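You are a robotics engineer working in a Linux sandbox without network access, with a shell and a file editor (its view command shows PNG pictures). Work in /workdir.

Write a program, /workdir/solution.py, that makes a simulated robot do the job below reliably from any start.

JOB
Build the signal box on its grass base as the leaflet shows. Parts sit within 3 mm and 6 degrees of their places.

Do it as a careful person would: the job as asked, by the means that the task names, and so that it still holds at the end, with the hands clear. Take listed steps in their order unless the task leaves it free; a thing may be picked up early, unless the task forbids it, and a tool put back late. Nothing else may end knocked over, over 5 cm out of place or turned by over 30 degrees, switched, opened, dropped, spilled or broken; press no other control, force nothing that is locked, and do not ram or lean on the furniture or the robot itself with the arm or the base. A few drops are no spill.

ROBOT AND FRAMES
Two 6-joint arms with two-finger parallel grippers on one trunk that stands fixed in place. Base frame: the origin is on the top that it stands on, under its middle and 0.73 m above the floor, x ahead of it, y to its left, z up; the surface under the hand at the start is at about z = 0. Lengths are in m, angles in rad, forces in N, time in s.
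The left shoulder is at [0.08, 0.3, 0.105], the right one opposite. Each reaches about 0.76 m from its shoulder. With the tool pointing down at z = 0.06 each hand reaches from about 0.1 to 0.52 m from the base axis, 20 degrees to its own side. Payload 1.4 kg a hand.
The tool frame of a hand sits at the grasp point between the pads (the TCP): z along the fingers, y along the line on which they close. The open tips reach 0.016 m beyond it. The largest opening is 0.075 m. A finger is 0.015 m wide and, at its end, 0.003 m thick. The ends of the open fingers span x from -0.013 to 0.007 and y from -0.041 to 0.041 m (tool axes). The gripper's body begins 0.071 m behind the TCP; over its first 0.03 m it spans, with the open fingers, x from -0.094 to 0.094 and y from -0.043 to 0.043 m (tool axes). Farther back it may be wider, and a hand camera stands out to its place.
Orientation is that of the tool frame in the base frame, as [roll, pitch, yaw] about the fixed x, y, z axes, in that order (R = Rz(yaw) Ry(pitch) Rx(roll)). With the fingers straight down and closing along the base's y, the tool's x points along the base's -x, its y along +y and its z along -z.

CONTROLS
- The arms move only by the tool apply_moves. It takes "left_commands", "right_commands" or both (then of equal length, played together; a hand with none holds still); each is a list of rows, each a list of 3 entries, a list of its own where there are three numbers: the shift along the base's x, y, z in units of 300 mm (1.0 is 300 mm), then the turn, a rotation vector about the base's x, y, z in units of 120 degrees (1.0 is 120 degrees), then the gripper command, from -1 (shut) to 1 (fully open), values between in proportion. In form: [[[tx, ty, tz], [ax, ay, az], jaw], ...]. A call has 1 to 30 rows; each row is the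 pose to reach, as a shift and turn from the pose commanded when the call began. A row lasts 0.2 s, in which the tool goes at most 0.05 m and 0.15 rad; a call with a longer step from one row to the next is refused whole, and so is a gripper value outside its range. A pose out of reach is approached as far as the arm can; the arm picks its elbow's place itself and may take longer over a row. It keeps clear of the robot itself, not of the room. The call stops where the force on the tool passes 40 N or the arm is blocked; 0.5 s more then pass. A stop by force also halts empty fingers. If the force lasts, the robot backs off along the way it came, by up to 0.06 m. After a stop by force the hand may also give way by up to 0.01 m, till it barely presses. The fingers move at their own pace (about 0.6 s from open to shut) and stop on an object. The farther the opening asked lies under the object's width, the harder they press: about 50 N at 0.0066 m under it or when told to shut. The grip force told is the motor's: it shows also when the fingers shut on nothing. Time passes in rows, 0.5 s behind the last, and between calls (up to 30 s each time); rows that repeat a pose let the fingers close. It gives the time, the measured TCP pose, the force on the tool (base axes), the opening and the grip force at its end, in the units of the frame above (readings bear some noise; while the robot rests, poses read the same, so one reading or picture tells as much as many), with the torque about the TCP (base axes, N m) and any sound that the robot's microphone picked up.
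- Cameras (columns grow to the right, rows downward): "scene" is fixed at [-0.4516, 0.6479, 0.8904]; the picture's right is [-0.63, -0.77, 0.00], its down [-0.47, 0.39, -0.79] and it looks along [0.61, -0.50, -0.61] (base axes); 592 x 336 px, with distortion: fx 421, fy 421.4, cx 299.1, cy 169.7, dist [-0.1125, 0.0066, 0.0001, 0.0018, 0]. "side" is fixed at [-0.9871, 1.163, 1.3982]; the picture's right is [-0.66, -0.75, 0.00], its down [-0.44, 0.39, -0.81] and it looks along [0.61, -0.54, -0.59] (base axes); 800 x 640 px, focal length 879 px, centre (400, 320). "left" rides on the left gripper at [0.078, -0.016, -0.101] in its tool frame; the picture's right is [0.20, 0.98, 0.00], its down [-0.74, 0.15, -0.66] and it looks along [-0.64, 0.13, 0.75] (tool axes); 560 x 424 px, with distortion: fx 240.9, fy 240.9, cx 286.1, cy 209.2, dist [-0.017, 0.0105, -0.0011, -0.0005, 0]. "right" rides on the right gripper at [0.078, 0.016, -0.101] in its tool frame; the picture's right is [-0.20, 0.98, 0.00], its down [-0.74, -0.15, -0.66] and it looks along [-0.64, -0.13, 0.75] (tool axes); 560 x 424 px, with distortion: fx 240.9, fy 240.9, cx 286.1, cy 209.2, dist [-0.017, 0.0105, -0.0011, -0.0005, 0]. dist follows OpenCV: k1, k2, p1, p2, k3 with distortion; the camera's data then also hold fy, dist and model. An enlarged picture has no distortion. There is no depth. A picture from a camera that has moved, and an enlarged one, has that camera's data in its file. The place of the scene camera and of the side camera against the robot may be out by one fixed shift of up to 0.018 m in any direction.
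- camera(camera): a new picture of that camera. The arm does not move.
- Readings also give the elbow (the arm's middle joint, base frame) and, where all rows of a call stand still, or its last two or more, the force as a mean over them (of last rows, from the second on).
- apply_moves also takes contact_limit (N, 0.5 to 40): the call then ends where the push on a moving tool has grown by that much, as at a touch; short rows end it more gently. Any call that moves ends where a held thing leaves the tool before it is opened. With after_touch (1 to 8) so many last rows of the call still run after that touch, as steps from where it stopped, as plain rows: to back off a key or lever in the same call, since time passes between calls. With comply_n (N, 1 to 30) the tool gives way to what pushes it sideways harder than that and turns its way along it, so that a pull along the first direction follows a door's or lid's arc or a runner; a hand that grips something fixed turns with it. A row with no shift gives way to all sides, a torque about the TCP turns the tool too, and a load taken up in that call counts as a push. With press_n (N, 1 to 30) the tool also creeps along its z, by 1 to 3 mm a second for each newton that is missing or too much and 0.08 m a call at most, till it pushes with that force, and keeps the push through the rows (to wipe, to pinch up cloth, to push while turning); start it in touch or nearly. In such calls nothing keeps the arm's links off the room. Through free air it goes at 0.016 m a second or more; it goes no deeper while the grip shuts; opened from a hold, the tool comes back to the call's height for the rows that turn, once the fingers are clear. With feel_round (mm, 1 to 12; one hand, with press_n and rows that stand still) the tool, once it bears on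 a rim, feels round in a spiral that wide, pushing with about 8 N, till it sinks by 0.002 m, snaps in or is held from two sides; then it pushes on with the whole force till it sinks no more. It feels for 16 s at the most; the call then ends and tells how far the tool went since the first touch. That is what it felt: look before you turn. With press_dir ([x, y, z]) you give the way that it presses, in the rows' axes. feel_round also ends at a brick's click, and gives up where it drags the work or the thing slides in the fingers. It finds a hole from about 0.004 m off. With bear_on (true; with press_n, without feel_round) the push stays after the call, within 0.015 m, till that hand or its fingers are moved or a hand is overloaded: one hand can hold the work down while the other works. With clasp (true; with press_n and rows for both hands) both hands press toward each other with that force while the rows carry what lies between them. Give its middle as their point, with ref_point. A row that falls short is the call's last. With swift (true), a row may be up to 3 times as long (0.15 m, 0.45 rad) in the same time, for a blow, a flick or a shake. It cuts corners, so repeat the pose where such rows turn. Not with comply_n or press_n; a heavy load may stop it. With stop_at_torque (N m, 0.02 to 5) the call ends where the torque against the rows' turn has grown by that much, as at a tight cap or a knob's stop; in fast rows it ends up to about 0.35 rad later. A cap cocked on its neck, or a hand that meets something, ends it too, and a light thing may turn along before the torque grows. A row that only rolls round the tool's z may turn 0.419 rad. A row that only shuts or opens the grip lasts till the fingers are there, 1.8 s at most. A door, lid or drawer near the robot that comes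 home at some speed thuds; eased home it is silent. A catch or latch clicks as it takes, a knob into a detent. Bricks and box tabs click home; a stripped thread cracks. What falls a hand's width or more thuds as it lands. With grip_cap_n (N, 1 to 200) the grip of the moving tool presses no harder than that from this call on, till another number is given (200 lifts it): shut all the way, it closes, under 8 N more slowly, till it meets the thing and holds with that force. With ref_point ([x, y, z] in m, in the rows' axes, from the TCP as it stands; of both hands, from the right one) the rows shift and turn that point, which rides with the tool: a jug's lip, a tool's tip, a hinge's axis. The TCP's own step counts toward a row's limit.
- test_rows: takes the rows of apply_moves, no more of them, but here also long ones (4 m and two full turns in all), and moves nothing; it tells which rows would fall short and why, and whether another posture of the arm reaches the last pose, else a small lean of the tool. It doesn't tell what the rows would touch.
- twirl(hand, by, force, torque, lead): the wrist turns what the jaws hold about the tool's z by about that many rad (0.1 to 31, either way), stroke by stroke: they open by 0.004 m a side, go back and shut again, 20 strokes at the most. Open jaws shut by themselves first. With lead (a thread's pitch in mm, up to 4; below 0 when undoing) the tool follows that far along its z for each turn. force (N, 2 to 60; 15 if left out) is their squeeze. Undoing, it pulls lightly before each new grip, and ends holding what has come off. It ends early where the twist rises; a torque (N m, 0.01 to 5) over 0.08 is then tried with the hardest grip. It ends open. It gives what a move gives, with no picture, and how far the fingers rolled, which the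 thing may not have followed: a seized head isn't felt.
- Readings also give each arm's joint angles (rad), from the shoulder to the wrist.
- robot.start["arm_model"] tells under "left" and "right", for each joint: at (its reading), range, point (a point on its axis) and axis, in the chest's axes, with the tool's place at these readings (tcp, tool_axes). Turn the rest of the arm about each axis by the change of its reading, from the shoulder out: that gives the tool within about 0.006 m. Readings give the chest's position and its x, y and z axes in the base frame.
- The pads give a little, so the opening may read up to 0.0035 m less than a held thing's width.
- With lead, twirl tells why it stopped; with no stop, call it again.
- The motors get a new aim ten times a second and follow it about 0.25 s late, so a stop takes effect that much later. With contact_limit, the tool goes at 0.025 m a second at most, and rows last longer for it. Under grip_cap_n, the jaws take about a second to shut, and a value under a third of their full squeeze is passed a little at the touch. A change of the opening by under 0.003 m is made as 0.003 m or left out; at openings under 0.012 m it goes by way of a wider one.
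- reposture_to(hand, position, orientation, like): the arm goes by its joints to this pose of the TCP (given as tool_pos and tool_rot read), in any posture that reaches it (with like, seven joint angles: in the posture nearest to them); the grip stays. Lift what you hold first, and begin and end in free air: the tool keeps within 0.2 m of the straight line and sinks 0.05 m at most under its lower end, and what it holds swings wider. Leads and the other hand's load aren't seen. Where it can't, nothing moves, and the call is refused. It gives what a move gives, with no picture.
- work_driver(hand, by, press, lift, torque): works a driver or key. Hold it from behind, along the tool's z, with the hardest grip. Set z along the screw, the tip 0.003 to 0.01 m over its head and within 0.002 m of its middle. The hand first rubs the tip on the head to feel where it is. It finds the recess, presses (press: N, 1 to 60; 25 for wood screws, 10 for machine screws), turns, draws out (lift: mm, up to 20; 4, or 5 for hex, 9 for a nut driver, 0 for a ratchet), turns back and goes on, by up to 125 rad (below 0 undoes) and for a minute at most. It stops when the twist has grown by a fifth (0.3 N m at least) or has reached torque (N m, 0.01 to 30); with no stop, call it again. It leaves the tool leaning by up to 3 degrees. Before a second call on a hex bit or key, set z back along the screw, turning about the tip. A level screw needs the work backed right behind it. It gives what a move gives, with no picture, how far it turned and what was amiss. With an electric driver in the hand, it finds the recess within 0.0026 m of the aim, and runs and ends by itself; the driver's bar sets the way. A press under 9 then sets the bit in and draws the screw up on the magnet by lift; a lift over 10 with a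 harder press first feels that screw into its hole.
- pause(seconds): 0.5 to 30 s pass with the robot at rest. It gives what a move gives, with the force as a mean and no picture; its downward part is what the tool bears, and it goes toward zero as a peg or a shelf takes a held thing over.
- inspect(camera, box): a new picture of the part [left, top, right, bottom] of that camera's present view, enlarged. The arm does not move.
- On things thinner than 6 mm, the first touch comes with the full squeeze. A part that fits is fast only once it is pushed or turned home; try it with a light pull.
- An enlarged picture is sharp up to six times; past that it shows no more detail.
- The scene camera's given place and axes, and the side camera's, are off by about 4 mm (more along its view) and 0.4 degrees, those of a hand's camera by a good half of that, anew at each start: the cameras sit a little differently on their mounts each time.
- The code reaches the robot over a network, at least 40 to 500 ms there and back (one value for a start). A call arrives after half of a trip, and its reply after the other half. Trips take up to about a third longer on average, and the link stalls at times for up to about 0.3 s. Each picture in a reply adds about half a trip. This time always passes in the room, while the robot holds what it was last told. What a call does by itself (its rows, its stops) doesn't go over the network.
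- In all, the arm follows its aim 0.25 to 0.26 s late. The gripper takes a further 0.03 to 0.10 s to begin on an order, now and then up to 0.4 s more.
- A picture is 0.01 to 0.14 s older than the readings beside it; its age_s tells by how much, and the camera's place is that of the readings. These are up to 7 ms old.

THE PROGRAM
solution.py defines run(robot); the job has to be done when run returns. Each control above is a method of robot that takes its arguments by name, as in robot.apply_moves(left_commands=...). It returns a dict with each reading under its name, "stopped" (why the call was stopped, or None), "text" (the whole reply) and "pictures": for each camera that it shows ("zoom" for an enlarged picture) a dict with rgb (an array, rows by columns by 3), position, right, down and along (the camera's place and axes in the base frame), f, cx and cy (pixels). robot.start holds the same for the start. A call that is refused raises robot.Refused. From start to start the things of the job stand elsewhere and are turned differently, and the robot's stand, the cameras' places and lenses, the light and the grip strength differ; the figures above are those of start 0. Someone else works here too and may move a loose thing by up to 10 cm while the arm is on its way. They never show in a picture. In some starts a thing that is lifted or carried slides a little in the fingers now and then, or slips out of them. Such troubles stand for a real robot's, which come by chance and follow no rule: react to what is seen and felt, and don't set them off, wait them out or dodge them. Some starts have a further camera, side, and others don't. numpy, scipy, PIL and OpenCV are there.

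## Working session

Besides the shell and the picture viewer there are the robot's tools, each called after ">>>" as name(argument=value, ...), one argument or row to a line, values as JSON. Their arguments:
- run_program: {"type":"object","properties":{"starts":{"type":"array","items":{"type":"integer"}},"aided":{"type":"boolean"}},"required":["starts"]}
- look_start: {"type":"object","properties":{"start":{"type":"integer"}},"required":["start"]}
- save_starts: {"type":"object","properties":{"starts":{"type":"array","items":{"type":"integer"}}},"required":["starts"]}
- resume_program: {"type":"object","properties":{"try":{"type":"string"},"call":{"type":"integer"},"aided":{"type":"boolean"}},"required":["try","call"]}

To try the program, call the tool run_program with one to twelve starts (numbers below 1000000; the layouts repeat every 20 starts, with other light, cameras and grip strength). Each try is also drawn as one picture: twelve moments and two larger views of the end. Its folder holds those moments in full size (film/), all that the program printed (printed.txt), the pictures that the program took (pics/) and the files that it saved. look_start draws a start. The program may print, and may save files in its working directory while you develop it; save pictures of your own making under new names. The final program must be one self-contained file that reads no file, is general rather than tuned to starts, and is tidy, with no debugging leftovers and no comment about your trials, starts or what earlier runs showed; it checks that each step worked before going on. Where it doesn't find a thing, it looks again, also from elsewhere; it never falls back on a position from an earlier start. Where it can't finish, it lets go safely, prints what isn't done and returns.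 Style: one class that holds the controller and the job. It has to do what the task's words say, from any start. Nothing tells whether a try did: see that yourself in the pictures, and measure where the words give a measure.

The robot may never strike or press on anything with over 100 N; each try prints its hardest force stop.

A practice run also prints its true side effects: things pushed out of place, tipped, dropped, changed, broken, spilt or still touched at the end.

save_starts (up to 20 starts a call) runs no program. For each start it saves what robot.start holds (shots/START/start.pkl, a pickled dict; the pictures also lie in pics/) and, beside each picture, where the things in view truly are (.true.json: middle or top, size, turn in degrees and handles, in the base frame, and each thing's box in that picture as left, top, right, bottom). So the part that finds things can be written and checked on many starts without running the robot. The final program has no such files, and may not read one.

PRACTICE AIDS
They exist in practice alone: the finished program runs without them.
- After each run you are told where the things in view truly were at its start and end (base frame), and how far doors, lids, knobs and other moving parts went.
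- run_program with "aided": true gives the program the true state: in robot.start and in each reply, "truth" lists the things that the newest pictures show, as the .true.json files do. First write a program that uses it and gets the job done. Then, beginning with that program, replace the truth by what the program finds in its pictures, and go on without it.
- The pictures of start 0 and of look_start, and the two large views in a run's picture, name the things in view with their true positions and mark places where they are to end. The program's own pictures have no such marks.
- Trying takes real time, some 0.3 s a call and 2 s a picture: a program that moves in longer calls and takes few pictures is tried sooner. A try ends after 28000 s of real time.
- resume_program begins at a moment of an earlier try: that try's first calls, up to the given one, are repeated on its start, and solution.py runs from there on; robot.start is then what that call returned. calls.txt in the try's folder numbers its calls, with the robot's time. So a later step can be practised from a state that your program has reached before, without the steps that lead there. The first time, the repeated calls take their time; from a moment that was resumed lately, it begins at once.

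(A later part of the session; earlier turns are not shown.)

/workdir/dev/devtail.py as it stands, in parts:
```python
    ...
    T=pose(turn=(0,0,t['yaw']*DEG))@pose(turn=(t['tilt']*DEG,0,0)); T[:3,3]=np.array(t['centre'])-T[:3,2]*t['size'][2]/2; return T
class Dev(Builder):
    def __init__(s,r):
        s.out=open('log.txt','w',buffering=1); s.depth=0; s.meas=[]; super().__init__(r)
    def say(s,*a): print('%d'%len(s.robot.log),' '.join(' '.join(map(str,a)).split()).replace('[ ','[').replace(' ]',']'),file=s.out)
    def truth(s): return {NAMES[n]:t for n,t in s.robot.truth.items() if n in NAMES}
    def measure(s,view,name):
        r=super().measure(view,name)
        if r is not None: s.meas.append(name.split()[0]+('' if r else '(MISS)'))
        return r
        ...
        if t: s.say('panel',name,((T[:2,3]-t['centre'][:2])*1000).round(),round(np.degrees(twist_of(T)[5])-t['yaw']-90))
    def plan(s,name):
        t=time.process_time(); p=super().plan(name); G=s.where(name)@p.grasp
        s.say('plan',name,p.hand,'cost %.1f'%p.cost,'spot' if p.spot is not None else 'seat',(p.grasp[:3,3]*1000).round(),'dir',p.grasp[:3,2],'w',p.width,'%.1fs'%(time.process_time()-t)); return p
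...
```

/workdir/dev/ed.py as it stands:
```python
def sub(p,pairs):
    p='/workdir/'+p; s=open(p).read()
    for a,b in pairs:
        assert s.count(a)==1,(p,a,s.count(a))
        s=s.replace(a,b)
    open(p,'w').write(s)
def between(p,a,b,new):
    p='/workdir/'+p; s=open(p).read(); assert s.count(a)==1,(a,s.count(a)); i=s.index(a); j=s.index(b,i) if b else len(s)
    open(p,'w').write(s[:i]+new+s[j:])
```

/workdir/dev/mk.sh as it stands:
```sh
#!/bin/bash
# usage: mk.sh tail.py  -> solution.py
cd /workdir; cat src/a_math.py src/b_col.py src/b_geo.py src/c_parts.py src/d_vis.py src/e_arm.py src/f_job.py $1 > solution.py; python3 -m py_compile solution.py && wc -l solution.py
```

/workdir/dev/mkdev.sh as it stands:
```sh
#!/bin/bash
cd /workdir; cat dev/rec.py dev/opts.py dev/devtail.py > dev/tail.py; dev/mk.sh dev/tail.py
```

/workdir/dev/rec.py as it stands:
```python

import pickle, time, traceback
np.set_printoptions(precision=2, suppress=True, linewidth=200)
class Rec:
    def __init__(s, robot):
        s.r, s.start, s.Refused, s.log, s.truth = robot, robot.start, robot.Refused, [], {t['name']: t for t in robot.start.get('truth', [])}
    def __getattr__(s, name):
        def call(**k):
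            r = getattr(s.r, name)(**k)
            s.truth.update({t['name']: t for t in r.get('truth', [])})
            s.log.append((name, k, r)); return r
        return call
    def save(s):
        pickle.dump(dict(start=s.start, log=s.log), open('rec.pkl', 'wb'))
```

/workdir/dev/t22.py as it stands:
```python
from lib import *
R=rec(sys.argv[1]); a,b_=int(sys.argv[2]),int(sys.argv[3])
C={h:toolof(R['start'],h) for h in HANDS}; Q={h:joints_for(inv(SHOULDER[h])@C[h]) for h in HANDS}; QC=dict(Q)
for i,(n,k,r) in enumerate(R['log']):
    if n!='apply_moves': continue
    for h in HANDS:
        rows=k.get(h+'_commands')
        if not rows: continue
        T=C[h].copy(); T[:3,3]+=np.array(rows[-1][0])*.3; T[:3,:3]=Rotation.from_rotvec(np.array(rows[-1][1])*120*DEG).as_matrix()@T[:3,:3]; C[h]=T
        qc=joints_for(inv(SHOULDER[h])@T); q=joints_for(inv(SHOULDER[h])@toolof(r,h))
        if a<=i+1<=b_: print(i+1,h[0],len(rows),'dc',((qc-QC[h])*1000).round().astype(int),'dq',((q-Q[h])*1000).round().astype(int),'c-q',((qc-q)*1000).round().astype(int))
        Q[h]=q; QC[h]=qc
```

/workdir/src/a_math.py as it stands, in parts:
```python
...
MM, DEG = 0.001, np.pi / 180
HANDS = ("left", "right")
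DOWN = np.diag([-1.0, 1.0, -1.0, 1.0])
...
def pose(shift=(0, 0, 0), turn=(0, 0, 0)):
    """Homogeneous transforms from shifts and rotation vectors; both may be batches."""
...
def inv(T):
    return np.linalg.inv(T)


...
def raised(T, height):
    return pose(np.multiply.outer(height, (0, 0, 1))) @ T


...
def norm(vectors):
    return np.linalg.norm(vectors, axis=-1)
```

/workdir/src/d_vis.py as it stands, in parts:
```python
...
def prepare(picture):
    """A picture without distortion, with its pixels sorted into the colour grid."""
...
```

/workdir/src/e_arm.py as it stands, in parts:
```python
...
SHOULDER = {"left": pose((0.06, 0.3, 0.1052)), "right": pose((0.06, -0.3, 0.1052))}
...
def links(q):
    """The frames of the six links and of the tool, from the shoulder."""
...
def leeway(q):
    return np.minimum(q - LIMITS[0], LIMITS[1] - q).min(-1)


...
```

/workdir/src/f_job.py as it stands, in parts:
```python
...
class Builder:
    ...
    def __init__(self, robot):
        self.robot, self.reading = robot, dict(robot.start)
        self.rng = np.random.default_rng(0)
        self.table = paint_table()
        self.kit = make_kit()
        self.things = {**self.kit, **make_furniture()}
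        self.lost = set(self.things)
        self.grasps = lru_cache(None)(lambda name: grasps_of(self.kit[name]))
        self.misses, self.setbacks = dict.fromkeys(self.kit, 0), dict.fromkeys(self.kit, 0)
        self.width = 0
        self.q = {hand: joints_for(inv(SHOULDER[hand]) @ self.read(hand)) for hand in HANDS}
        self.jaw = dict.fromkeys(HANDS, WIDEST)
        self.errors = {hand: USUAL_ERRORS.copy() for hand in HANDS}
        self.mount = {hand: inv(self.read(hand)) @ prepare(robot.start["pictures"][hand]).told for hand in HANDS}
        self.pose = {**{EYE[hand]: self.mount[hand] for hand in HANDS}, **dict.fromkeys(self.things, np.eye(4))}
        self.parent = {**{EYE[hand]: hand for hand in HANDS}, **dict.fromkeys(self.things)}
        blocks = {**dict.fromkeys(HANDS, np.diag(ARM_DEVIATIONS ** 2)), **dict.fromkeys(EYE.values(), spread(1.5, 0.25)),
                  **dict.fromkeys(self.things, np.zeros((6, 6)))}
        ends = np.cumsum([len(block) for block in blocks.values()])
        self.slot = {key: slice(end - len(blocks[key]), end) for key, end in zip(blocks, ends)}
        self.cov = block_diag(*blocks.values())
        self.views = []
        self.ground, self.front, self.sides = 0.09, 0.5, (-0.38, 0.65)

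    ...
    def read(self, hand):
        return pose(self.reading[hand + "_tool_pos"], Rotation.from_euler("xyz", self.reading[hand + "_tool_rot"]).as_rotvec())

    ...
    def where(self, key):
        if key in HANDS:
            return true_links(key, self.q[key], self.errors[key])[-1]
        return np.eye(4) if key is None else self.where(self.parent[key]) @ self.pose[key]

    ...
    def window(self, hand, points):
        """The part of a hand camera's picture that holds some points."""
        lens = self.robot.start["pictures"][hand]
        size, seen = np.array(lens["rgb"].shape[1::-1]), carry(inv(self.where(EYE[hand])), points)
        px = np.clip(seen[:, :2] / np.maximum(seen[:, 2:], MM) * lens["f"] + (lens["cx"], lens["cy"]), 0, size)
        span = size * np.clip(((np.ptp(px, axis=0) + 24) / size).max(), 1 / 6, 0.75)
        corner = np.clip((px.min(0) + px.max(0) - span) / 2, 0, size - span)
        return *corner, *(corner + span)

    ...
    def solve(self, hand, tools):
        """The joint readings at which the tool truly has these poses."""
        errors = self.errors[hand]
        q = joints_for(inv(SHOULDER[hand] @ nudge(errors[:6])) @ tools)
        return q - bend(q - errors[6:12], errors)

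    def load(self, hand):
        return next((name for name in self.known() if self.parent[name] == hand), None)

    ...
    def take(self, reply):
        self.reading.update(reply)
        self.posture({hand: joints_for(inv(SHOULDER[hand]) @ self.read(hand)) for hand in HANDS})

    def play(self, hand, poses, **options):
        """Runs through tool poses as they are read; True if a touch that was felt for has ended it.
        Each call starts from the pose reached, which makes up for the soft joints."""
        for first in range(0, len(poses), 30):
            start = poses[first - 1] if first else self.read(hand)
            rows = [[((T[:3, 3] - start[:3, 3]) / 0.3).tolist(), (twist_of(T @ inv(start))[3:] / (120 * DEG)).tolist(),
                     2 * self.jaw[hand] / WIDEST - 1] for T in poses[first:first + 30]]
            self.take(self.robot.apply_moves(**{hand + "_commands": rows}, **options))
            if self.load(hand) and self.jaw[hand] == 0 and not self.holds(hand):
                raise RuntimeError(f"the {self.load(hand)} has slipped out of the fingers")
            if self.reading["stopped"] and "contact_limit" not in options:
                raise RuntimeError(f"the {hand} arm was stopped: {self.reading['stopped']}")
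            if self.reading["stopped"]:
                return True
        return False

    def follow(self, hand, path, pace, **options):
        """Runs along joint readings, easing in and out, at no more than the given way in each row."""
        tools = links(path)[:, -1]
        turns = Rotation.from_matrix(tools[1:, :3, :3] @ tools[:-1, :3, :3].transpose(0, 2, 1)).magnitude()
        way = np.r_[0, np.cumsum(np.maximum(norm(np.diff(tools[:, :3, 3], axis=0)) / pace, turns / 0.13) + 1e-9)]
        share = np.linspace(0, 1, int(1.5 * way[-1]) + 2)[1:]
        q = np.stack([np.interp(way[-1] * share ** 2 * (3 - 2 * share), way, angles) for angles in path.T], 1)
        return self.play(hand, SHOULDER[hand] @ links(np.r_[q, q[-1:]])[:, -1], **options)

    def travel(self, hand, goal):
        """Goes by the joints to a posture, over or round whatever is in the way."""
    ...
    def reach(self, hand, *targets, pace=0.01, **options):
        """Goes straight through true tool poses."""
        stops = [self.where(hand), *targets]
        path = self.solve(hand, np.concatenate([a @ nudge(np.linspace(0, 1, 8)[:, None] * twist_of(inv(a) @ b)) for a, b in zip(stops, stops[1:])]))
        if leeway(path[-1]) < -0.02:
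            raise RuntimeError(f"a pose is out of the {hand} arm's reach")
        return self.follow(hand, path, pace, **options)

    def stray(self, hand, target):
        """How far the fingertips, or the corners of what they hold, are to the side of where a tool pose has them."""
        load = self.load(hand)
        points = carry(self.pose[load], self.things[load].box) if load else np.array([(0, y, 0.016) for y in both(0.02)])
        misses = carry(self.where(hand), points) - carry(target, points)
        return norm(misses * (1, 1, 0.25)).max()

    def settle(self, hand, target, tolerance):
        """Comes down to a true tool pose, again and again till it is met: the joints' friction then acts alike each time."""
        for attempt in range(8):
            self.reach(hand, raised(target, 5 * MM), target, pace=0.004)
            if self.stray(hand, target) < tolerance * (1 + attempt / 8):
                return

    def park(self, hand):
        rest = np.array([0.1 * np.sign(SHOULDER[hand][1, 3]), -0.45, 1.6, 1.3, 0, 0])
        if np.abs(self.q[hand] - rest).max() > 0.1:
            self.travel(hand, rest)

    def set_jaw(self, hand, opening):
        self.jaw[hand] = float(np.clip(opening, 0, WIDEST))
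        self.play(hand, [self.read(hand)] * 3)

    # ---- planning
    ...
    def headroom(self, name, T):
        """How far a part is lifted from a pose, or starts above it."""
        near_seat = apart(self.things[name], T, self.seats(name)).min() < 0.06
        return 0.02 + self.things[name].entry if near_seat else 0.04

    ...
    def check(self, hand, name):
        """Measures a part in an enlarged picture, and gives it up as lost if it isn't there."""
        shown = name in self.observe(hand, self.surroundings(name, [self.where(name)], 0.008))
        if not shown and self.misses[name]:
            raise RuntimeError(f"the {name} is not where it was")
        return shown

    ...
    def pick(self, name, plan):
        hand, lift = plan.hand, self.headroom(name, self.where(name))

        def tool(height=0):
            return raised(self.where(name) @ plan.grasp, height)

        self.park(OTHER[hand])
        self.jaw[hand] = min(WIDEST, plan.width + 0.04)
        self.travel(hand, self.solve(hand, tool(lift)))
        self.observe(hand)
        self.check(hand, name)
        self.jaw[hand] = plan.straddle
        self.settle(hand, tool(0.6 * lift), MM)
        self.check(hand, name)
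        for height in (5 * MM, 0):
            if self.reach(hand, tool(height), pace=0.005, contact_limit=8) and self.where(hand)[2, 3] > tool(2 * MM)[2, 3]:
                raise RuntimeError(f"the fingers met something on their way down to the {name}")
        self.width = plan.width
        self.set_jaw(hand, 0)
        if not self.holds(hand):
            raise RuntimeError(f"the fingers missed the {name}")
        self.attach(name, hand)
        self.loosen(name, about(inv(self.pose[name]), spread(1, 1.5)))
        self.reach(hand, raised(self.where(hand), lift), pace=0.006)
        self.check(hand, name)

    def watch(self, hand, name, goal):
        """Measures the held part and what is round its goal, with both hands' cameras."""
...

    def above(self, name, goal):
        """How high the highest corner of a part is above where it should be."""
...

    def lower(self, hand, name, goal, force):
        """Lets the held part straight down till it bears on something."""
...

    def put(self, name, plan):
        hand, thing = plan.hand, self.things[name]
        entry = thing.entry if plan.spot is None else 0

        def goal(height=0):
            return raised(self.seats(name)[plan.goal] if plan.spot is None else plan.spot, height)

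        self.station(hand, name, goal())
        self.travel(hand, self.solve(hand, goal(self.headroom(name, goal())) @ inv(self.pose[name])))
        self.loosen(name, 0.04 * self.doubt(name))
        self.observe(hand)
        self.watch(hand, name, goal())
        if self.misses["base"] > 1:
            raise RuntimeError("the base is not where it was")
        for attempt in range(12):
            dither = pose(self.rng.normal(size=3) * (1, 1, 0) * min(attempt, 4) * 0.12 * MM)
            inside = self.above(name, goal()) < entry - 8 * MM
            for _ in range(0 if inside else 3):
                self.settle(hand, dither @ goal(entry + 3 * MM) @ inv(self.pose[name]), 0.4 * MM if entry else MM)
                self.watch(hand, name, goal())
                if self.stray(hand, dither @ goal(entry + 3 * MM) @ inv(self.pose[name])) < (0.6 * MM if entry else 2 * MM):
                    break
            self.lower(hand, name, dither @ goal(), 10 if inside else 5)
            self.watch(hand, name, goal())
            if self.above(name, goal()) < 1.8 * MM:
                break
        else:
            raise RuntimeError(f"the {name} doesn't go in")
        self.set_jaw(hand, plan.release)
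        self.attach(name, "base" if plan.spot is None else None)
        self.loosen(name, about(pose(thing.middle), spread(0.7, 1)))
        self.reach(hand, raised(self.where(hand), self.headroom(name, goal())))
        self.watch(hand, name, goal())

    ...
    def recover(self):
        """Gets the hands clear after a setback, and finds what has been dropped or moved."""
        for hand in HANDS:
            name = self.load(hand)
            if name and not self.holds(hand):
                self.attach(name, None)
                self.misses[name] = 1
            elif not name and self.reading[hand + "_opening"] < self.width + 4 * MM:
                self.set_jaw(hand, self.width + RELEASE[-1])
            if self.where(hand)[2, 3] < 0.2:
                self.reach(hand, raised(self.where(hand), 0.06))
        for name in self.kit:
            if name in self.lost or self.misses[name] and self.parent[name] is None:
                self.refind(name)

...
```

```bash
cd /workdir; cat runs/015_start20/log.txt | grep -v " search .* 0.[6-9]" | head -190
```

```text
54 panel leaflet [3. -11.] 0
54 > seek
54 panel wall board [4. -2.] -1
54 panel roof board [-4. -5.] -1
54 plan butt right cost 0.5 seat [2. -2. 25.] dir [-0.09 0.09 -0.99] w 0.0194 3.2s
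54 > pick butt
59 settle 2 1.0
61 reach z 41.5 [-0.7 0.7 0.4] F [0. 0.6 1.5] op 33.0
62 reach z 36.5 [0.6 -0.4 0.1] F [0.2 0.2 1.3] op 33.0
64 reach z 76.3 [0.6 -1.1 -2.6] F [-0.2 0. -0.8] op 18.2
65 plan butt right cost 0.4 seat [-0. -0. 25.] dir [-0.09 0.09 -0.99] w 0.0194 0.1s
65 > put butt
72 rel Pbo Pbo [0.2 0.3 27.1] [0.7 -0.2 0.2] err [-0.1 -0.7 1.1] tilt 1
78 settle 6 0.2
80 rel bo Pbo [-0.8 -0.6 6.4] [0. -0.1 0.2] err [-0.5 -0.7 1.4] tilt 1
88 settle 8 0.9
90 rel bo Pbo [-0.5 -0.8 7.1] [0. -0.1 0.] err [-0.2 -0.8 1.1] tilt 1
98 settle 8 3.6
100 rel Pbo bo [3. 0.5 5.5] [0.1 -0.6 0.1] err [-0.1 -1. 0.5] tilt 1
101 reach z 38.2 [-2.6 -2. 8.3] F [-0.5 -0.2 3.4] op 18.4 stopped in row 6 (right hand): the force
103 rel Pbo bo [3. 0.2 5.6] [0.1 -0.3 0.2] err [0. -1.2 0.6] tilt 1
108 settle 5 0.5
110 rel Pbo Pbo [-0. 0.2 9.3] [0.1 -0.2 -0.] err [-0.3 -0.7 0.3] tilt 1
111 reach z 38.1 [0.5 -0.2 4.5] F [-1.3 -2.2 0.5] op 18.2 stopped in row 9 (right hand): the force
113 rel bo bo [-0.6 0.4 1.3] [0.1 -0. -0.1] err [-0.9 -0.7 0.3] tilt 1
115 reach z 67.7 [1. 1.8 -1.6] F [-1.4 -0.1 0.6] op 28.2
117 rel Pbo Pbo [-0.9 -0.1 0.8] [0.4 0.1 -0.2] err [-0.9 -1.3 0.8] tilt 0
117 plan stairs right cost 6.5 seat [0. 15. 61.] dir [0. 0. -1.] w 0.022 0.1s
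117 > pick stairs
123 settle 2 0.8
125 reach z 75.3 [-1. 0.4 -0.7] F [0.6 0.1 0.6] op 36.2
126 reach z 70.3 [-0.1 -0.4 -2.2] F [1.7 -1. 0.5] op 36.2
128 reach z 108.0 [1.9 0.1 -0.9] F [-0.9 -0.6 -2.] op 21.6
129 plan stairs right cost 7.4 seat [-0. 14. 58.] dir [0.02 -0. -1.] w 0.022 0.0s
129 > put stairs
135 rel Pbo Pbo [5.9 1. 27.1] [-0.4 -1. 0.1] err [-0. 0.4 1.1] tilt 1
143 settle 8 1.9
145 rel Pbo Pbo [-1.5 0.6 8.2] [-0.2 0. -0.2] err [0.8 0.4 1.2] tilt 0
153 settle 8 0.7
155 rel Pbo Pbo [-0.1 0.5 8.6] [-0. -0.1 -0.1] err [-0.1 -0.1 1.6] tilt 0
163 settle 8 1.9
165 rel Pbo Pbo [-1.2 0.4 8.5] [-0.1 0.1 -0.1] err [0.2 0.5 1.5] tilt 0
166 reach z 71.5 [-0.5 -1.6 9.1] F [-1.1 0.3 0.2] op 21.6 stopped in row 5 (right hand): the force
168 rel Pbo Pbo [1.4 2. 5.9] [0.1 -0.3 -0.2] err [0.9 0.3 0.9] tilt 0
170 settle 2 0.4
172 rel Pbo Pbo [0.1 0.4 7.9] [0.1 -0.1 -0.] err [1.1 -0.6 0.9] tilt 0
173 reach z 71.5 [-0.2 -1.3 8.9] F [-1.3 -1.4 1.6] op 21.6 stopped in row 5 (right hand): the force
175 rel Pbo Pbo [1.3 1.5 5.8] [0.2 -0.3 -0.2] err [0.8 -0.2 0.8] tilt 1
182 settle 7 0.7
184 rel Pbo Pbo [0.5 0.6 6.9] [0.1 -0.2 -0.] err [0.4 -0.1 0.9] tilt 1
186 settle 2 0.2
188 rel Pbo Pbo [0.1 -0. 8.2] [0. -0.1 0.1] err [0.1 -0.6 1.2] tilt 0
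189 reach z 71.5 [-1.5 -0.5 8.6] F [-0.8 -1.5 1.5] op 21.6 stopped in row 6 (right hand): the force
191 rel Pbo Pbo [1.8 -0.1 5.5] [-0.1 -0.3 0.] err [0.8 -0.3 0.5] tilt 1
195 settle 4 0.4
197 rel Pbo Pbo [0.4 1.3 8.4] [0.1 -0.2 0.3] err [0.3 0.6 0.4] tilt 1
203 settle 6 0.6
205 rel Pbo Pbo [-0.3 0.5 8.1] [0. -0.1 -0.1] err [0.6 -0.5 1.1] tilt 0
206 reach z 71.6 [-0.1 0.3 3.9] F [0. 0.6 2.9] op 21.6 stopped in row 8 (right hand): the force
208 rel Pbo Pbo [-0. -0.1 1.] [-0.2 0.1 -0.1] err [0.4 0.4 1.] tilt 0
210 reach z 100.9 [0.9 0.2 -1.6] F [-0.9 0.2 -0.5] op 28.4
212 rel Pbo Pbo [-0.1 0.2 1.2] [-0. -0.1 -0.2] err [0.3 0.6 1.2] tilt 0
212 plan short wall left cost 1.9 seat [3. 0. 51.] dir [-0.26 0. -0.97] w 0.005 0.4s
212 > pick short wall
218 settle 2 1.1
220 reach z 64.0 [1.5 -0.3 0.6] F [-0.5 -0.8 0.3] op 19.0
221 reach z 59.0 [-1.1 -0.5 0.7] F [-1.5 1.1 -1.3] op 19.0
223 reach z 99.4 [2.2 -1.1 -3.9] F [-0.1 -0.5 -1.2] op 4.0
224 plan short wall left cost 2.4 seat [4. 1. 52.] dir [-0.26 -0. -0.97] w 0.005 0.0s
224 > put short wall
229 rel Pbo Pbo [3.2 -0.9 78.9] [-0.5 0. 0.9] err [-0.1 -0.1 0.9] tilt 1
234 settle 5 0.5
236 rel Pbo Pbo [-0.2 2.4 55.4] [0.3 -0. -0.3] err [0.5 -0.2 1.4] tilt 0
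244 settle 8 1.0
246 rel Pbo Pbo [-1. 0.3 58.1] [-0.1 0.2 -0.1] err [0.5 -0.2 1.1] tilt 0
248 settle 2 0.4
250 rel Pbo Pbo [-0.1 0.5 56.9] [0. -0. 0.1] err [0.9 0. 1.9] tilt 0
251 reach z 108.6 [0.1 0.1 -1.4] F [0.5 -2.5 0.8] op 4.0
252 reach z 92.2 [-0.1 0.3 -0.7] F [0.4 -1.9 0.6] op 4.0
253 reach z 76.6 [0.3 0.1 2.4] F [0.1 -0.7 -0.2] op 4.0
254 reach z 64.1 [0.1 -0. 3.4] F [-0.7 -0.2 3.5] op 4.0 stopped in row 13 (left hand): the force
256 rel Pbo Pbo [-0.7 0.4 0.5] [-0.1 0.4 0.1] err [0.8 0.4 0.5] tilt 0
258 reach z 141.6 [0.3 -1.8 0.1] F [-0.6 2.3 -1.1] op 11.0
260 rel Pbo Pbo [-0.7 -0.2 0.6] [-0.9 0.5 0.1] err [0.6 0.4 0.6] tilt 0
260 plan long wall left cost 4.2 seat [-3. 0. 38.] dir [0.61 0. -0.79] w 0.005 0.4s
260 > pick long wall
268 settle 4 0.4
270 reach z 50.4 [-0.5 -0.3 2.8] F [1.3 0.7 0.3] op 19.2
271 reach z 45.4 [-0. -0.4 -0.2] F [-2.3 -0.6 -0.8] op 19.2
273 reach z 85.1 [1.6 0.3 -4.9] F [-0.3 -0.7 -1.3] op 4.0
274 plan long wall left cost 2.8 seat [-3. -1. 37.] dir [0.6 -0. -0.8] w 0.005 0.0s
274 > put long wall
280 rel Pbo Pbo [-3.4 2.5 77.2] [0.9 1.2 0.7] err [-0. -0.5 1.1] tilt 1
287 settle 7 0.3
289 rel Pbo Pbo [-0. -0.4 57.] [0.1 0. 0.] err [-0.3 0.1 1.] tilt 0
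290 reach z 95.1 [-0.3 0.3 -2.2] F [1.2 -0.6 -0.2] op 4.0
291 reach z 78.1 [-0.7 0.4 -1.6] F [0.3 -2.1 -0.2] op 4.0
292 reach z 61.5 [-0.3 0.8 2.8] F [0.4 0.2 -0.9] op 4.0
293 reach z 50.1 [0.6 1.2 4.7] F [-0.8 2.4 0.2] op 4.0 stopped in row 11 (left hand): the force
295 rel Pbo Pbo [1. 0.5 1.2] [0.4 0.1 0.2] err [-1.4 -0.6 1.2] tilt 0
297 reach z 127.0 [0.7 -2.3 1.9] F [-0.7 2.1 -0.3] op 14.0
299 rel Pbo Pbo [0.7 0.5 0.3] [0.3 0.1 -0.1] err [-0.8 0.3 0.3] tilt 0
299 plan door wall left cost 0.8 seat [2. 0. 47.] dir [-0.26 0. -0.97] w 0.005 0.1s
299 > pick door wall
306 settle 2 1.0
308 reach z 59.6 [0.1 -0.2 -0.3] F [0.1 0. 1.7] op 19.2
309 reach z 54.6 [-0.4 -0.3 -0.3] F [0.7 -0.5 1.3] op 19.2
311 reach z 93.8 [1.8 -1.1 -3.6] F [-0.1 1.1 -0.5] op 4.0
312 plan door wall left cost 0.7 seat [2. 1. 46.] dir [-0.25 0. -0.97] w 0.005 0.0s
312 > put door wall
317 rel Pbo Pbo [2.1 -3.2 78.6] [-0.7 -0.1 1.2] err [0.2 -1. 1.6] tilt 1
321 settle 4 0.4
323 rel Pbo Pbo [-0.4 1.4 56.4] [0.2 0.1 -0.1] err [-0.7 -1.1 1.4] tilt 0
328 settle 5 0.6
330 rel Pbo Pbo [-0.7 1.3 55.5] [0.1 0. -0.2] err [-0.8 -0.8 1.5] tilt 0
337 settle 7 0.6
339 rel Pbo Pbo [0. 1. 57.4] [0.2 -0.1 0.] err [-0.8 -0.5 1.4] tilt 1
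340 reach z 103.9 [-0. -0.1 -1.3] F [0.6 -1.5 0.5] op 4.0
341 reach z 87.7 [0. -0.1 0.] F [1.7 -1.1 -0.6] op 4.0
342 reach z 72.7 [0.3 0.6 0.5] F [0.8 -1.8 0.9] op 4.0
343 reach z 58.4 [1. 0.3 3.5] F [-0.2 -0.4 -0.2] op 4.0
345 rel bo bo [-0.2 -0.1 0.6] [0. 0.2 0.1] err [0.1 -1.1 0.6] tilt 0
347 reach z 133.9 [1.7 -1.2 1.4] F [-0.6 1.9 -0.8] op 14.0
349 rel Pbo Pbo [-0.7 -0.3 -0.2] [-0.3 0.1 0.1] err [0.1 -0.5 -0.2] tilt 0
349 plan window wall left cost 0.6 seat [1. 0. 39.] dir [0.13 0. -0.99] w 0.005 0.1s
349 > pick window wall
355 settle 2 0.3
357 reach z 52.1 [0.4 -0.7 0.2] F [-0.2 0.6 1.] op 19.2
358 reach z 47.1 [0.2 -0.4 0.3] F [1.1 -0.3 -0.1] op 19.2
360 reach z 86.5 [0.5 -0.1 -3.] F [0.5 -0.6 -0.8] op 4.0
361 plan window wall left cost 0.6 seat [1. 1. 38.] dir [0.13 0. -0.99] w 0.005 0.0s
361 > put window wall
366 rel Pbo Pbo [-0.4 6.5 75.5] [0.4 0.1 1.] err [0.4 -0.7 0.5] tilt 1
367 settle 1 0.3
369 rel Pbo Pbo [-1. 0.5 56.7] [-0. 0.1 -0.2] err [-0. -0.8 0.7] tilt 0
377 settle 8 1.1
379 rel Pbo Pbo [-1.3 -0. 56.9] [-0. 0.1 -0.2] err [0.3 -0.3 0.9] tilt 0
387 settle 8 2.4
389 rel Pbo Pbo [-1.9 2.7 54.6] [0.2 0.2 -0.] err [-0.4 -0.4 0.6] tilt 0
390 reach z 94.5 [-2.6 1.1 14.7] F [-0.2 1.8 1.3] op 4.0 stopped in row 5 (left hand): the force
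392 rel Pbo Pbo [-2.5 2.3 54.5] [-0. 0.2 -0.2] err [0.2 -0.2 0.5] tilt 0
400 settle 8 0.8
402 rel Pbo Pbo [-1.2 -0.3 57.2] [-0.2 0.1 -0.1] err [0.2 -0.2 1.2] tilt 0
403 settle 1 0.2
405 rel Pbo Pbo [-1. 0. 56.4] [-0.1 0.1 -0.] err [-0.1 -0.4 0.4] tilt 0
413 settle 8 1.3
415 rel Pbo Pbo [0.1 -0.3 56.8] [-0.1 -0.1 0.1] err [0.9 -0.7 0.8] tilt 0
416 reach z 96.6 [-0.4 -0.4 0.8] F [1.1 -0.7 0.6] op 4.0
417 reach z 82.6 [1. 0.5 2.6] F [-0.8 0. 0.5] op 4.0
418 reach z 70.3 [0.2 -0.4 0.3] F [-0.3 -0.7 0.1] op 4.0
419 reach z 55.8 [-0.3 -0.5 -0.1] F [0.8 0.1 -0.3] op 4.0
420 reach z 51.7 [0.1 -0.3 3.7] F [-0.6 1.1 -0.4] op 4.0 stopped in row 4 (left hand): the force
422 rel Pbo Pbo [-0.3 -0.1 0.8] [-0.2 -0. -0.] err [0.3 -0.6 0.8] tilt 0
424 reach z 129.6 [1.8 -0.5 -3.8] F [0.3 -0.4 -0.5] op 14.0
426 rel Pbo Pbo [-0.4 0.4 0.3] [0.3 0.1 0.] err [0.3 -0.9 0.3] tilt 0
426 plan floor left cost 1.2 seat [-4. 12. 33.] dir [0. 0.26 -0.97] w 0.03 0.2s
426 > pick floor
432 settle 1 0.2
434 reach z 47.5 [0.9 0.2 0.4] F [-0.7 0.7 1.2] op 39.0
435 reach z 42.5 [-0.7 -0.1 -0.2] F [-0.9 0.3 -0.1] op 39.0
437 reach z 82.2 [2.6 -0.7 -1.7] F [-0.8 0.3 -2.3] op 29.2
438 plan floor left cost 0.2 seat [-3. 11. 33.] dir [0. 0.25 -0.97] w 0.03 0.0s
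438 > put floor
443 obs r zoom base stairs short long door(MISS) floor levers
443 rel Pbo Pbo [2.5 -1.5 26.3] [-0.5 -0.2 0.4] err [0.6 -0.7 0.8] tilt 0
451 settle 8 0.2
453 rel Pbo Pbo [1.1 0.6 8.3] [0.1 -0.1 -0.] err [-0.2 -0.1 0.8] tilt 0
458 settle 5 0.4
460 rel Pbo Pbo [1. -0.1 6.5] [-0.1 -0.1 0.] err [-0.3 -0.7 1.] tilt 0
468 settle 8 0.9
470 rel Pbo Pbo [0.9 -0.4 6.5] [-0.1 -0. 0.] err [0.9 -0.4 1.] tilt 0
471 reach z 94.8 [-0.8 0.9 4.1] F [0.1 0.1 1.3] op 29.2 stopped in row 8 (left hand): the force
473 rel Pbo Pbo [1. -0.9 0.9] [-0.1 0. 0.] err [0.4 0.4 0.4] tilt 0
475 reach z 123.9 [0.7 -1.1 -0.] F [-1.6 2. 0.2] op 39.2
477 rel Pbo Pbo [0.6 -0.8 0.8] [-0. 0.1 0.1] err [0. 0.4 0.3] tilt 0
477 plan stove left cost 2.2 seat [0. 0. 24.] dir [-0.13 -0.03 -0.99] w 0.015 4.8s
477 > pick stove
483 settle 2 0.2
485 reach z 38.6 [0. 0. -0.3] F [-0.9 0.6 -0.2] op 29.2
486 reach z 33.6 [0.2 0.9 1.9] F [0. -0.3 0.3] op 29.2
488 reach z 75.5 [1.3 -1.7 -3.4] F [1.3 0.2 0.1] op 14.4
489 plan stove left cost 0.8 seat [1. -0. 25.] dir [-0.13 -0.04 -0.99] w 0.015 0.0s
489 > put stove
495 rel Pbo Pbo [3.6 -3.8 26.] [0. 0.2 0.8] err [0.4 0.2 2.3] tilt 1
499 settle 4 0.3
501 rel Pbo Pbo [1.1 0.2 6.7] [-0.1 0.2 -0.1] err [-0.6 -0.1 2.1] tilt 1
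509 settle 8 0.9
511 rel Pbo Pbo [2.2 -0.7 5.4] [0. -0.2 -0.1] err [-0.9 -0.1 1.9] tilt 1
519 settle 8 0.2
521 rel Pbo Pbo [1.2 -0.2 6.8] [-0.1 -0.2 0.1] err [-0.6 0.6 2.4] tilt 1
```

```bash
cd /workdir; cat runs/015_start20/log.txt | tail -n +204 | grep -v settle | awk 'NR<=22 || NR>=58' | cut -c1-120; cd dev; OMP_NUM_THREADS=1 python3 t22.py 015_start20 72 98 | tr -s ' '
```

```text
521 rel Pbo Pbo [1.2 -0.2 6.8] [-0.1 -0.2 0.1] err [-0.6 0.6 2.4] tilt 1
522 reach z 101.4 [-0.5 1.1 8.4] F [-0.2 -1.8 3.4] op 14.4 stopped in row 4 (left hand): the force
524 rel Pbo Pbo [1.6 -1.2 5.2] [-0.2 -0.1 0.] err [-0.8 -0.5 2.7] tilt 1
532 rel Pbo Pbo [1. -0.9 5.5] [0. -0.1 0.8] err [-0.2 -0.3 2.1] tilt 1
539 rel Pbo Pbo [0.9 -0.3 8.1] [0.2 0. -0.2] err [-0.1 0.2 1.8] tilt 0
546 rel Pbo Pbo [1.1 -0.6 7.7] [-0.2 -0.2 -0.3] err [0. -0. 2.3] tilt 1
547 reach z 101.4 [-1.1 0.3 9.] F [0.1 2.3 -2.4] op 14.4 stopped in row 5 (left hand): the force
549 rel Pbo Pbo [1.3 -1.1 5.7] [-0.2 -0.1 -0.5] err [0.3 0.4 2.4] tilt 1
559 rel Pbo Pbo [0.4 -0.1 6.8] [0.2 -0.3 -1.] err [-0.8 -0.3 2.4] tilt 1
569 rel Pbo Pbo [1.5 -1.5 4.8] [-0.1 -0.1 0.4] err [0.2 -0. 2.4] tilt 1
576 rel Pbo Pbo [1.2 -0.3 5.8] [0. -0.2 -0.2] err [0.2 0.1 2.5] tilt 1
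577 reach z 101.2 [-1. -1.2 8.5] F [-0.5 1.3 -1.3] op 14.2 stopped in row 4 (left hand): the force
579 rel bo bo [1.4 1. 5.2] [0.2 0. -0.4] err [0.7 0.2 1.8] tilt 1
585 rel bo Pbo [0.7 0.1 5.6] [0. -0.2 -0.4] err [-0.4 -0.2 2.3] tilt 1
595 rel bo Pbo [2.4 -2.1 4.9] [-0.3 -0.3 -0.] err [0. 0.4 2.6] tilt 1
604 rel Pbo Pbo [1. -0.1 6.3] [-0.1 -0.2 -0.] err [0.1 0.5 2.] tilt 1
605 reach z 101.4 [0.2 1.2 7.8] F [0. -1.8 3.3] op 14.4 stopped in row 5 (left hand): the force
607 rel Pbo Pbo [1. -1.1 4.7] [0. -0. 0.1] err [-0.4 -0.4 2.4] tilt 1
615 rel Pbo Pbo [0.4 -0.1 5.8] [0.1 -0.2 -0.3] err [-0.8 -0.2 2.5] tilt 1
623 rel Pbo Pbo [0.6 -0.3 8.3] [0.2 -0.1 0.2] err [-0.4 0.5 2.] tilt 1
631 rel Pbo Pbo [0.9 0.1 6.9] [0. -0.2 -0.4] err [0.1 0.7 1.6] tilt 1
632 reach z 101.3 [0.2 0.4 8.2] F [-1.1 1.7 -0.6] op 14.4 stopped in row 4 (left hand): the force
826 rel Pbo Pbo [2.9 1.2 5.3] [0.3 -0.5 0.1] err [-0.5 -0.5 2.1] tilt 1
826 !! the stove doesn't go in
826 > recover
826 !! a pose is out of the left arm's reach
73 r 9 dc [ -4 2 75 -80 11 -1] dq [ -2 1 84 -86 9 0] c-q [ 0 2 -5 -2 6 1]
74 r 6 dc [-1 1 -8 5 2 -1] dq [ 0 1 -16 6 -1 1] c-q [-1 2 2 -3 9 0]
75 r 5 dc [-1 0 8 -1 3 -2] dq [-2 0 11 2 4 1] c-q [ 0 2 -1 -6 8 -3]
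76 r 6 dc [ 1 0 -4 -3 -1 -3] dq [ 0 6 -18 3 1 -2] c-q [ 1 -4 13 -11 5 -4]
77 r 5 dc [ 1 -6 14 -5 -2 -1] dq [ 3 -3 20 -9 -5 -1] c-q [-2 -6 7 -7 8 -4]
78 r 6 dc [-2 -3 -6 4 2 0] dq [-1 -4 -3 1 1 0] c-q [-3 -5 4 -4 9 -4]
81 r 6 dc [-1 -3 0 3 0 2] dq [-4 0 0 6 2 0] c-q [ 1 -8 4 -7 7 -2]
82 r 6 dc [ 3 -3 0 -3 -2 2] dq [ 2 -7 9 -5 0 1] c-q [ 2 -4 -5 -4 5 0]
83 r 6 dc [ 1 4 -9 2 -2 2] dq [ 1 2 -17 0 0 0] c-q [ 2 -2 3 -2 3 2]
84 r 5 dc [ 0 2 8 3 -2 2] dq [ 1 1 10 2 0 0] c-q [ 1 0 1 -1 2 4]
85 r 5 dc [-1 1 -3 0 -1 2] dq [ 0 3 -13 5 -1 2] c-q [ 0 -2 11 -6 2 4]
86 r 5 dc [-1 -1 10 -5 -1 0] dq [-2 -5 23 -4 0 1] c-q [ 1 2 -2 -7 1 3]
87 r 6 dc [ 1 3 -12 -1 -1 -1] dq [ 2 7 -15 1 0 0] c-q [-1 -2 1 -8 0 3]
88 r 6 dc [-2 -3 3 -2 -1 0] dq [ 0 0 0 -1 -2 2] c-q [-3 -5 5 -9 1 1]
91 r 6 dc [-2 -5 4 -1 1 -1] dq [-2 -3 4 0 0 0] c-q [-3 -7 5 -9 2 0]
92 r 6 dc [ 1 -2 0 0 1 -1] dq [-4 -3 -4 -1 3 -1] c-q [ 2 -7 9 -8 0 -1]
93 r 5 dc [ 5 0 4 1 -2 0] dq [ 5 -3 5 3 -1 -1] c-q [ 1 -4 9 -10 -1 -1]
94 r 5 dc [ 0 3 0 -2 -1 0] dq [-1 0 4 -2 -1 1] c-q [ 2 -1 5 -10 0 -1]
95 r 5 dc [ 1 3 -4 0 0 -1] dq [ 1 1 -6 1 1 0] c-q [ 2 1 7 -10 -1 -2]
96 r 5 dc [ 0 2 2 0 -1 -1] dq [ 0 0 12 -7 -1 1] c-q [ 2 3 -3 -3 -1 -5]
97 r 6 dc [ 0 2 -10 7 0 -2] dq [ 1 5 -21 9 1 -4] c-q [ 1 0 8 -4 -1 -4]
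98 r 5 dc [-1 -3 11 -2 0 1] dq [-1 -4 23 -2 0 -1] c-q [ 1 1 -4 -4 -2 -1]
```

```bash
cd /workdir; cat > dev/opts.py <<'E'
CHEAT=True; VERBOSE=False; TRACE=()
def main(b):
    b.ground=0; rng=np.random.default_rng(1); b.park('left'); b.park('right')
    for h,T in (('right',pose((.34,-.05,.135),(0,-.25,.6))@DOWN),('left',pose((.27,.02,.135),(.1,-.4,-1.6))@DOWN)):
        b.travel(h,b.solve(h,T))
        def run(stops,counts):
            q=[b.q[h]]; 
            for s,n in zip(stops,counts): q+=list(np.linspace(q[-1],s,n+1)[1:])
            b.play(h,SHOULDER[h]@links(np.array(q[1:]))[:,-1])
        def miss(G): return (b.where(h)-G)[:3,3]*1000
        for tag,lift,least,n in (('direct',0,0,2),('vert10',10,0,3),('joint15',8,.015,3),('joint8',8,.008,3),('joint15slow',8,.015,6),('joint25',10,.025,3)):
            out=[]
            for k in range(6):
                G=pose(rng.normal(size=3)*1.5*MM)@T; q=b.solve(h,G); d=b.solve(h,raised(G,lift*MM+1e-6))-q
                via=q+np.where(d<0,-1,1)*np.maximum(abs(d),least); row=[]
                for it in range(3):
                    run([via,via,q,q],[n,1,n,2]) if lift else run([q,q],[n,2])
                    a=miss(G); b.take(b.robot.pause(seconds=1.0)); c=miss(G); row+=[norm(c[:2])]
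                row+=[norm((c-a)[:2]),c[2]]
                q2=b.solve(h,raised(b.where(h),-5*MM)); run([q2,q2],[5,2]); row+=[norm((miss(G)-c)[:2])]
                out.append(row)
            b.say(h,tag,'it1 it2 it3 creep z drift',np.sqrt((np.array(out)**2).mean(0)))
        b.park(h)
E
dev/mkdev.sh
```

```text
1546 solution.py
```

>>> run_program(
  starts=[20],
  aided=true,
)

```text
start 20: the program ran to its end; ended at 1151 s after 510 calls; force stops 0; side effects: none; picture: runs/016_start20/film.png
truly, at the start (base frame, m): signal box base middle [0.298, -0.044, 0.035], turned -161.0 degrees; brick staircase middle [0.407, -0.414, 0.047], turned -88.0 degrees; window wall middle [0.389, 0.287, 0.035], turned -90.0 degrees; long plain wall middle [0.442, 0.287, 0.035], turned -90.0 degrees; door wall middle [0.414, 0.193, 0.035], turned 0.0 degrees; short plain wall middle [0.414, 0.143, 0.035], turned 0.0 degrees; cabin floor middle [0.262, 0.277, 0.025], turned -87.0 degrees; lever frame middle [0.312, 0.157, 0.023], turned -96.0 degrees; iron stove middle [0.327, 0.345, 0.025], turned -27.0 degrees; glazed cabin middle [0.399, -0.263, 0.03], turned -26.0 degrees; slate roof middle [0.242, -0.288, 0.028], turned -171.0 degrees; brick chimney middle [0.428, -0.366, 0.027], turned 160.0 degrees; water butt middle [0.271, -0.443, 0.021], turned 151.0 degrees; signal box roof board middle [0.333, -0.328, 0.013], turned -88.0 degrees; signal box wall board middle [0.334, 0.235, 0.013], turned -90.0 degrees; signal box leaflet middle [0.628, -0.07, 0.133], turned -89.0 degrees
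truly, at the end (base frame, m): signal box base middle [0.298, -0.044, 0.035], turned -161.0 degrees; brick staircase middle [0.407, -0.414, 0.047], turned -88.0 degrees; window wall middle [0.389, 0.287, 0.035], turned -90.0 degrees; long plain wall middle [0.442, 0.287, 0.035], turned -90.0 degrees; door wall middle [0.414, 0.193, 0.035], turned 0.0 degrees; short plain wall middle [0.414, 0.143, 0.035], turned 0.0 degrees; cabin floor middle [0.262, 0.277, 0.025], turned -87.0 degrees; lever frame middle [0.312, 0.157, 0.023], turned -96.0 degrees; iron stove middle [0.327, 0.345, 0.025], turned -27.0 degrees; glazed cabin middle [0.399, -0.263, 0.03], turned -26.0 degrees; slate roof middle [0.242, -0.288, 0.028], turned -171.0 degrees; brick chimney middle [0.428, -0.366, 0.027], turned 160.0 degrees; water butt middle [0.271, -0.443, 0.021], turned 151.0 degrees; signal box roof board middle [0.333, -0.328, 0.013], turned -88.0 degrees; signal box wall board middle [0.334, 0.235, 0.013], turned -90.0 degrees; signal box leaflet middle [0.628, -0.07, 0.133], turned -89.0 degrees
cpu 1 seated 0
```

```bash
cd /workdir; cat runs/016_start20/log.txt
```

```text
45 right direct it1 it2 it3 creep z drift [2.24 0.41 1.28 0.11 1.25 2.32]
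87 right vert10 it1 it2 it3 creep z drift [1.06 0.43 0.87 0.08 1.1 0.72]
129 right joint15 it1 it2 it3 creep z drift [0.76 0.85 0.55 0.12 0.46 0.55]
171 right joint8 it1 it2 it3 creep z drift [0.8 0.84 1.1 0.07 1.27 0.91]
213 right joint15slow it1 it2 it3 creep z drift [0.81 0.88 0.86 0.09 0.81 1.02]
255 right joint25 it1 it2 it3 creep z drift [0.7 0.91 0.67 0.13 0.58 0.65]
299 left direct it1 it2 it3 creep z drift [2.29 1.15 1.36 0.12 0.5 2.42]
341 left vert10 it1 it2 it3 creep z drift [0.77 1.13 0.77 0.09 0.92 0.78]
383 left joint15 it1 it2 it3 creep z drift [0.87 0.71 1.18 0.08 0.59 1.]
425 left joint8 it1 it2 it3 creep z drift [0.64 0.75 0.68 0.08 0.73 0.63]
467 left joint15slow it1 it2 it3 creep z drift [0.84 1.17 0.71 0.09 0.78 0.41]
509 left joint25 it1 it2 it3 creep z drift [0.85 0.86 1.09 0.14 0.72 0.82]
```

```bash
cd /workdir/dev && python3 - <<'E'
from ed import *
f='src/f_job.py'
between(f,'    def settle(self','    def park(','''    def settle(self, hand, target, tolerance):
        """Comes down to a true tool pose, again if it is missed: the joints' friction then acts alike each time."""
        for attempt in range(4):
            self.reach(hand, *[raised(target, self.ceiling(hand, target, 0.01))] * 2, target, pace=0.004)
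            if self.stray(hand, target) < tolerance * (1 + attempt / 3):
                return

    def ceiling(self, hand, tool, height):
        """How much of a height the tool can rise from a pose."""
        heights = np.linspace(0, height, 11)
        return heights[np.cumprod(leeway(self.solve(hand, raised(tool, heights))) > 0).sum() - 1] if leeway(self.solve(hand, tool)) > 0 else 0

    def rise(self, hand, height):
        self.reach(hand, raised(self.where(hand), self.ceiling(hand, self.where(hand), height)), pace=0.007)

''')
sub(f,[('''        self.reach(hand, raised(self.where(hand), lift), pace=0.006)
        self.check(hand, name)
''','''        self.rise(hand, lift)
'''),
('self.reach(hand, raised(self.where(hand), 0.06))','self.rise(hand, 0.06)'),
('self.reach(hand, raised(self.where(hand), self.headroom(name, goal())))','self.rise(hand, self.headroom(name, goal()))'),
('self.settle(hand, tool(0.6 * lift), MM)','self.settle(hand, tool(0.6 * lift), 1.2 * MM)'),
('self.reach(hand, *[raised(target, self.ceiling(hand, target, 0.01))] * 2, target, pace=0.004)','self.reach(hand, raised(target, self.ceiling(hand, target, 0.012)), target, pace=0.004)'),
('np.r_[q, q[-1:]]','np.r_[q, q[-1:], q[-1:]]'),
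('''        lens = self.robot.start["pictures"][hand]
''','''        lens = self.lens[hand]
'''),
('''        self.mount = {hand: inv(self.read(hand)) @ prepare(robot.start["pictures"][hand]).told for hand in HANDS}
''','''        self.lens = robot.start["pictures"]
        self.mount = {hand: inv(self.read(hand)) @ prepare(self.lens[hand]).told for hand in HANDS}
'''),
])
between(f,'        for attempt in range(12):\n            dither','        self.set_jaw(hand, plan.release)','''        for attempt in range(6):
            inside = self.above(name, goal()) < entry - 8 * MM
            if not inside:
                self.settle(hand, goal(entry + 4 * MM) @ inv(self.pose[name]), MM)
                self.watch(hand, name, goal())
                if self.stray(hand, goal(entry + 4 * MM) @ inv(self.pose[name])) > (0.7 * MM if entry else 2 * MM):
                    self.settle(hand, goal(entry + 4 * MM) @ inv(self.pose[name]), 0.6 * MM)
            self.lower(hand, name, goal(), 10 if inside else 5)
            if entry and self.above(name, goal()) > max(entry - 3 * MM, 2.5 * MM):
                self.feel(hand)
                self.lower(hand, name, goal(), 5)
            self.watch(hand, name, goal())
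            if self.above(name, goal()) < 2.2 * MM:
                break
        else:
            raise RuntimeError(f"the {name} doesn't go in")
''')
sub(f,[('    def put(self','''    def feel(self, hand):
        """Feels round for the hole with a held part that bears on its rim."""
        self.play(hand, [self.read(hand)] * 2, press_n=5, press_dir=[0, 0, -1], feel_round=3)

    def put(self'''),
('if self.reading["stopped"] and "contact_limit" not in options:','if self.reading["stopped"] and not options:')])
sub('dev/devtail.py',[("    def plan(s,name):","""    KEEP='pose parent cov errors q jaw width lost misses setbacks ground front sides mount lens reading'.split()
    def fit(s,name):
        pickle.dump(dict({k:getattr(s,k) for k in s.KEEP},truth=s.robot.truth),open('ck%d.pkl'%(len(s.robot.log)+s.robot.offset),'wb')); s.say('== fit',name); return super().fit(name)
    def survey(s):
        if not RESUME: super().survey()
    def feel(s,hand):
        a=s.where(hand); super().feel(hand); s.say('FEEL',(s.where(hand)-a)[:3,3]*1000,s.reading['stopped'],s.reading['text'][:250] if VERBOSE else '')
    def plan(s,name):"""),
("super().__init__(r)","""
        if RESUME:
            ck=pickle.load(open(RESUME_FILE,'rb')); r.truth=ck.pop('truth'); now=r.start; r.start=dict(now,pictures=ck['lens']); r.offset=RESUME[1]
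        super().__init__(r)
        if RESUME: s.__dict__.update(ck); s.take(now)"""),
("'%d'%len(s.robot.log)","'%d'%(len(s.robot.log)+s.robot.offset)"),
("class Dev(Builder):","RESUME_FILE=RESUME and '/workdir/runs/%s/ck%d.pkl'%RESUME\nclass Dev(Builder):")])
sub('dev/rec.py',[("class Rec:\n","class Rec:\n    offset=0\n")])
E
cd ..; echo "CHEAT=True; VERBOSE=True; RESUME=None; TRACE=('seek','recover','refind','pick','put')
def main(b): b.build()" > dev/opts.py; dev/mkdev.sh; head -3 runs/016_start20/calls.txt | cut -c1-200
```

```text
1552 solution.py
1 3.4 s apply_moves
2 6.1 s apply_moves
3 9.6 s apply_moves
```

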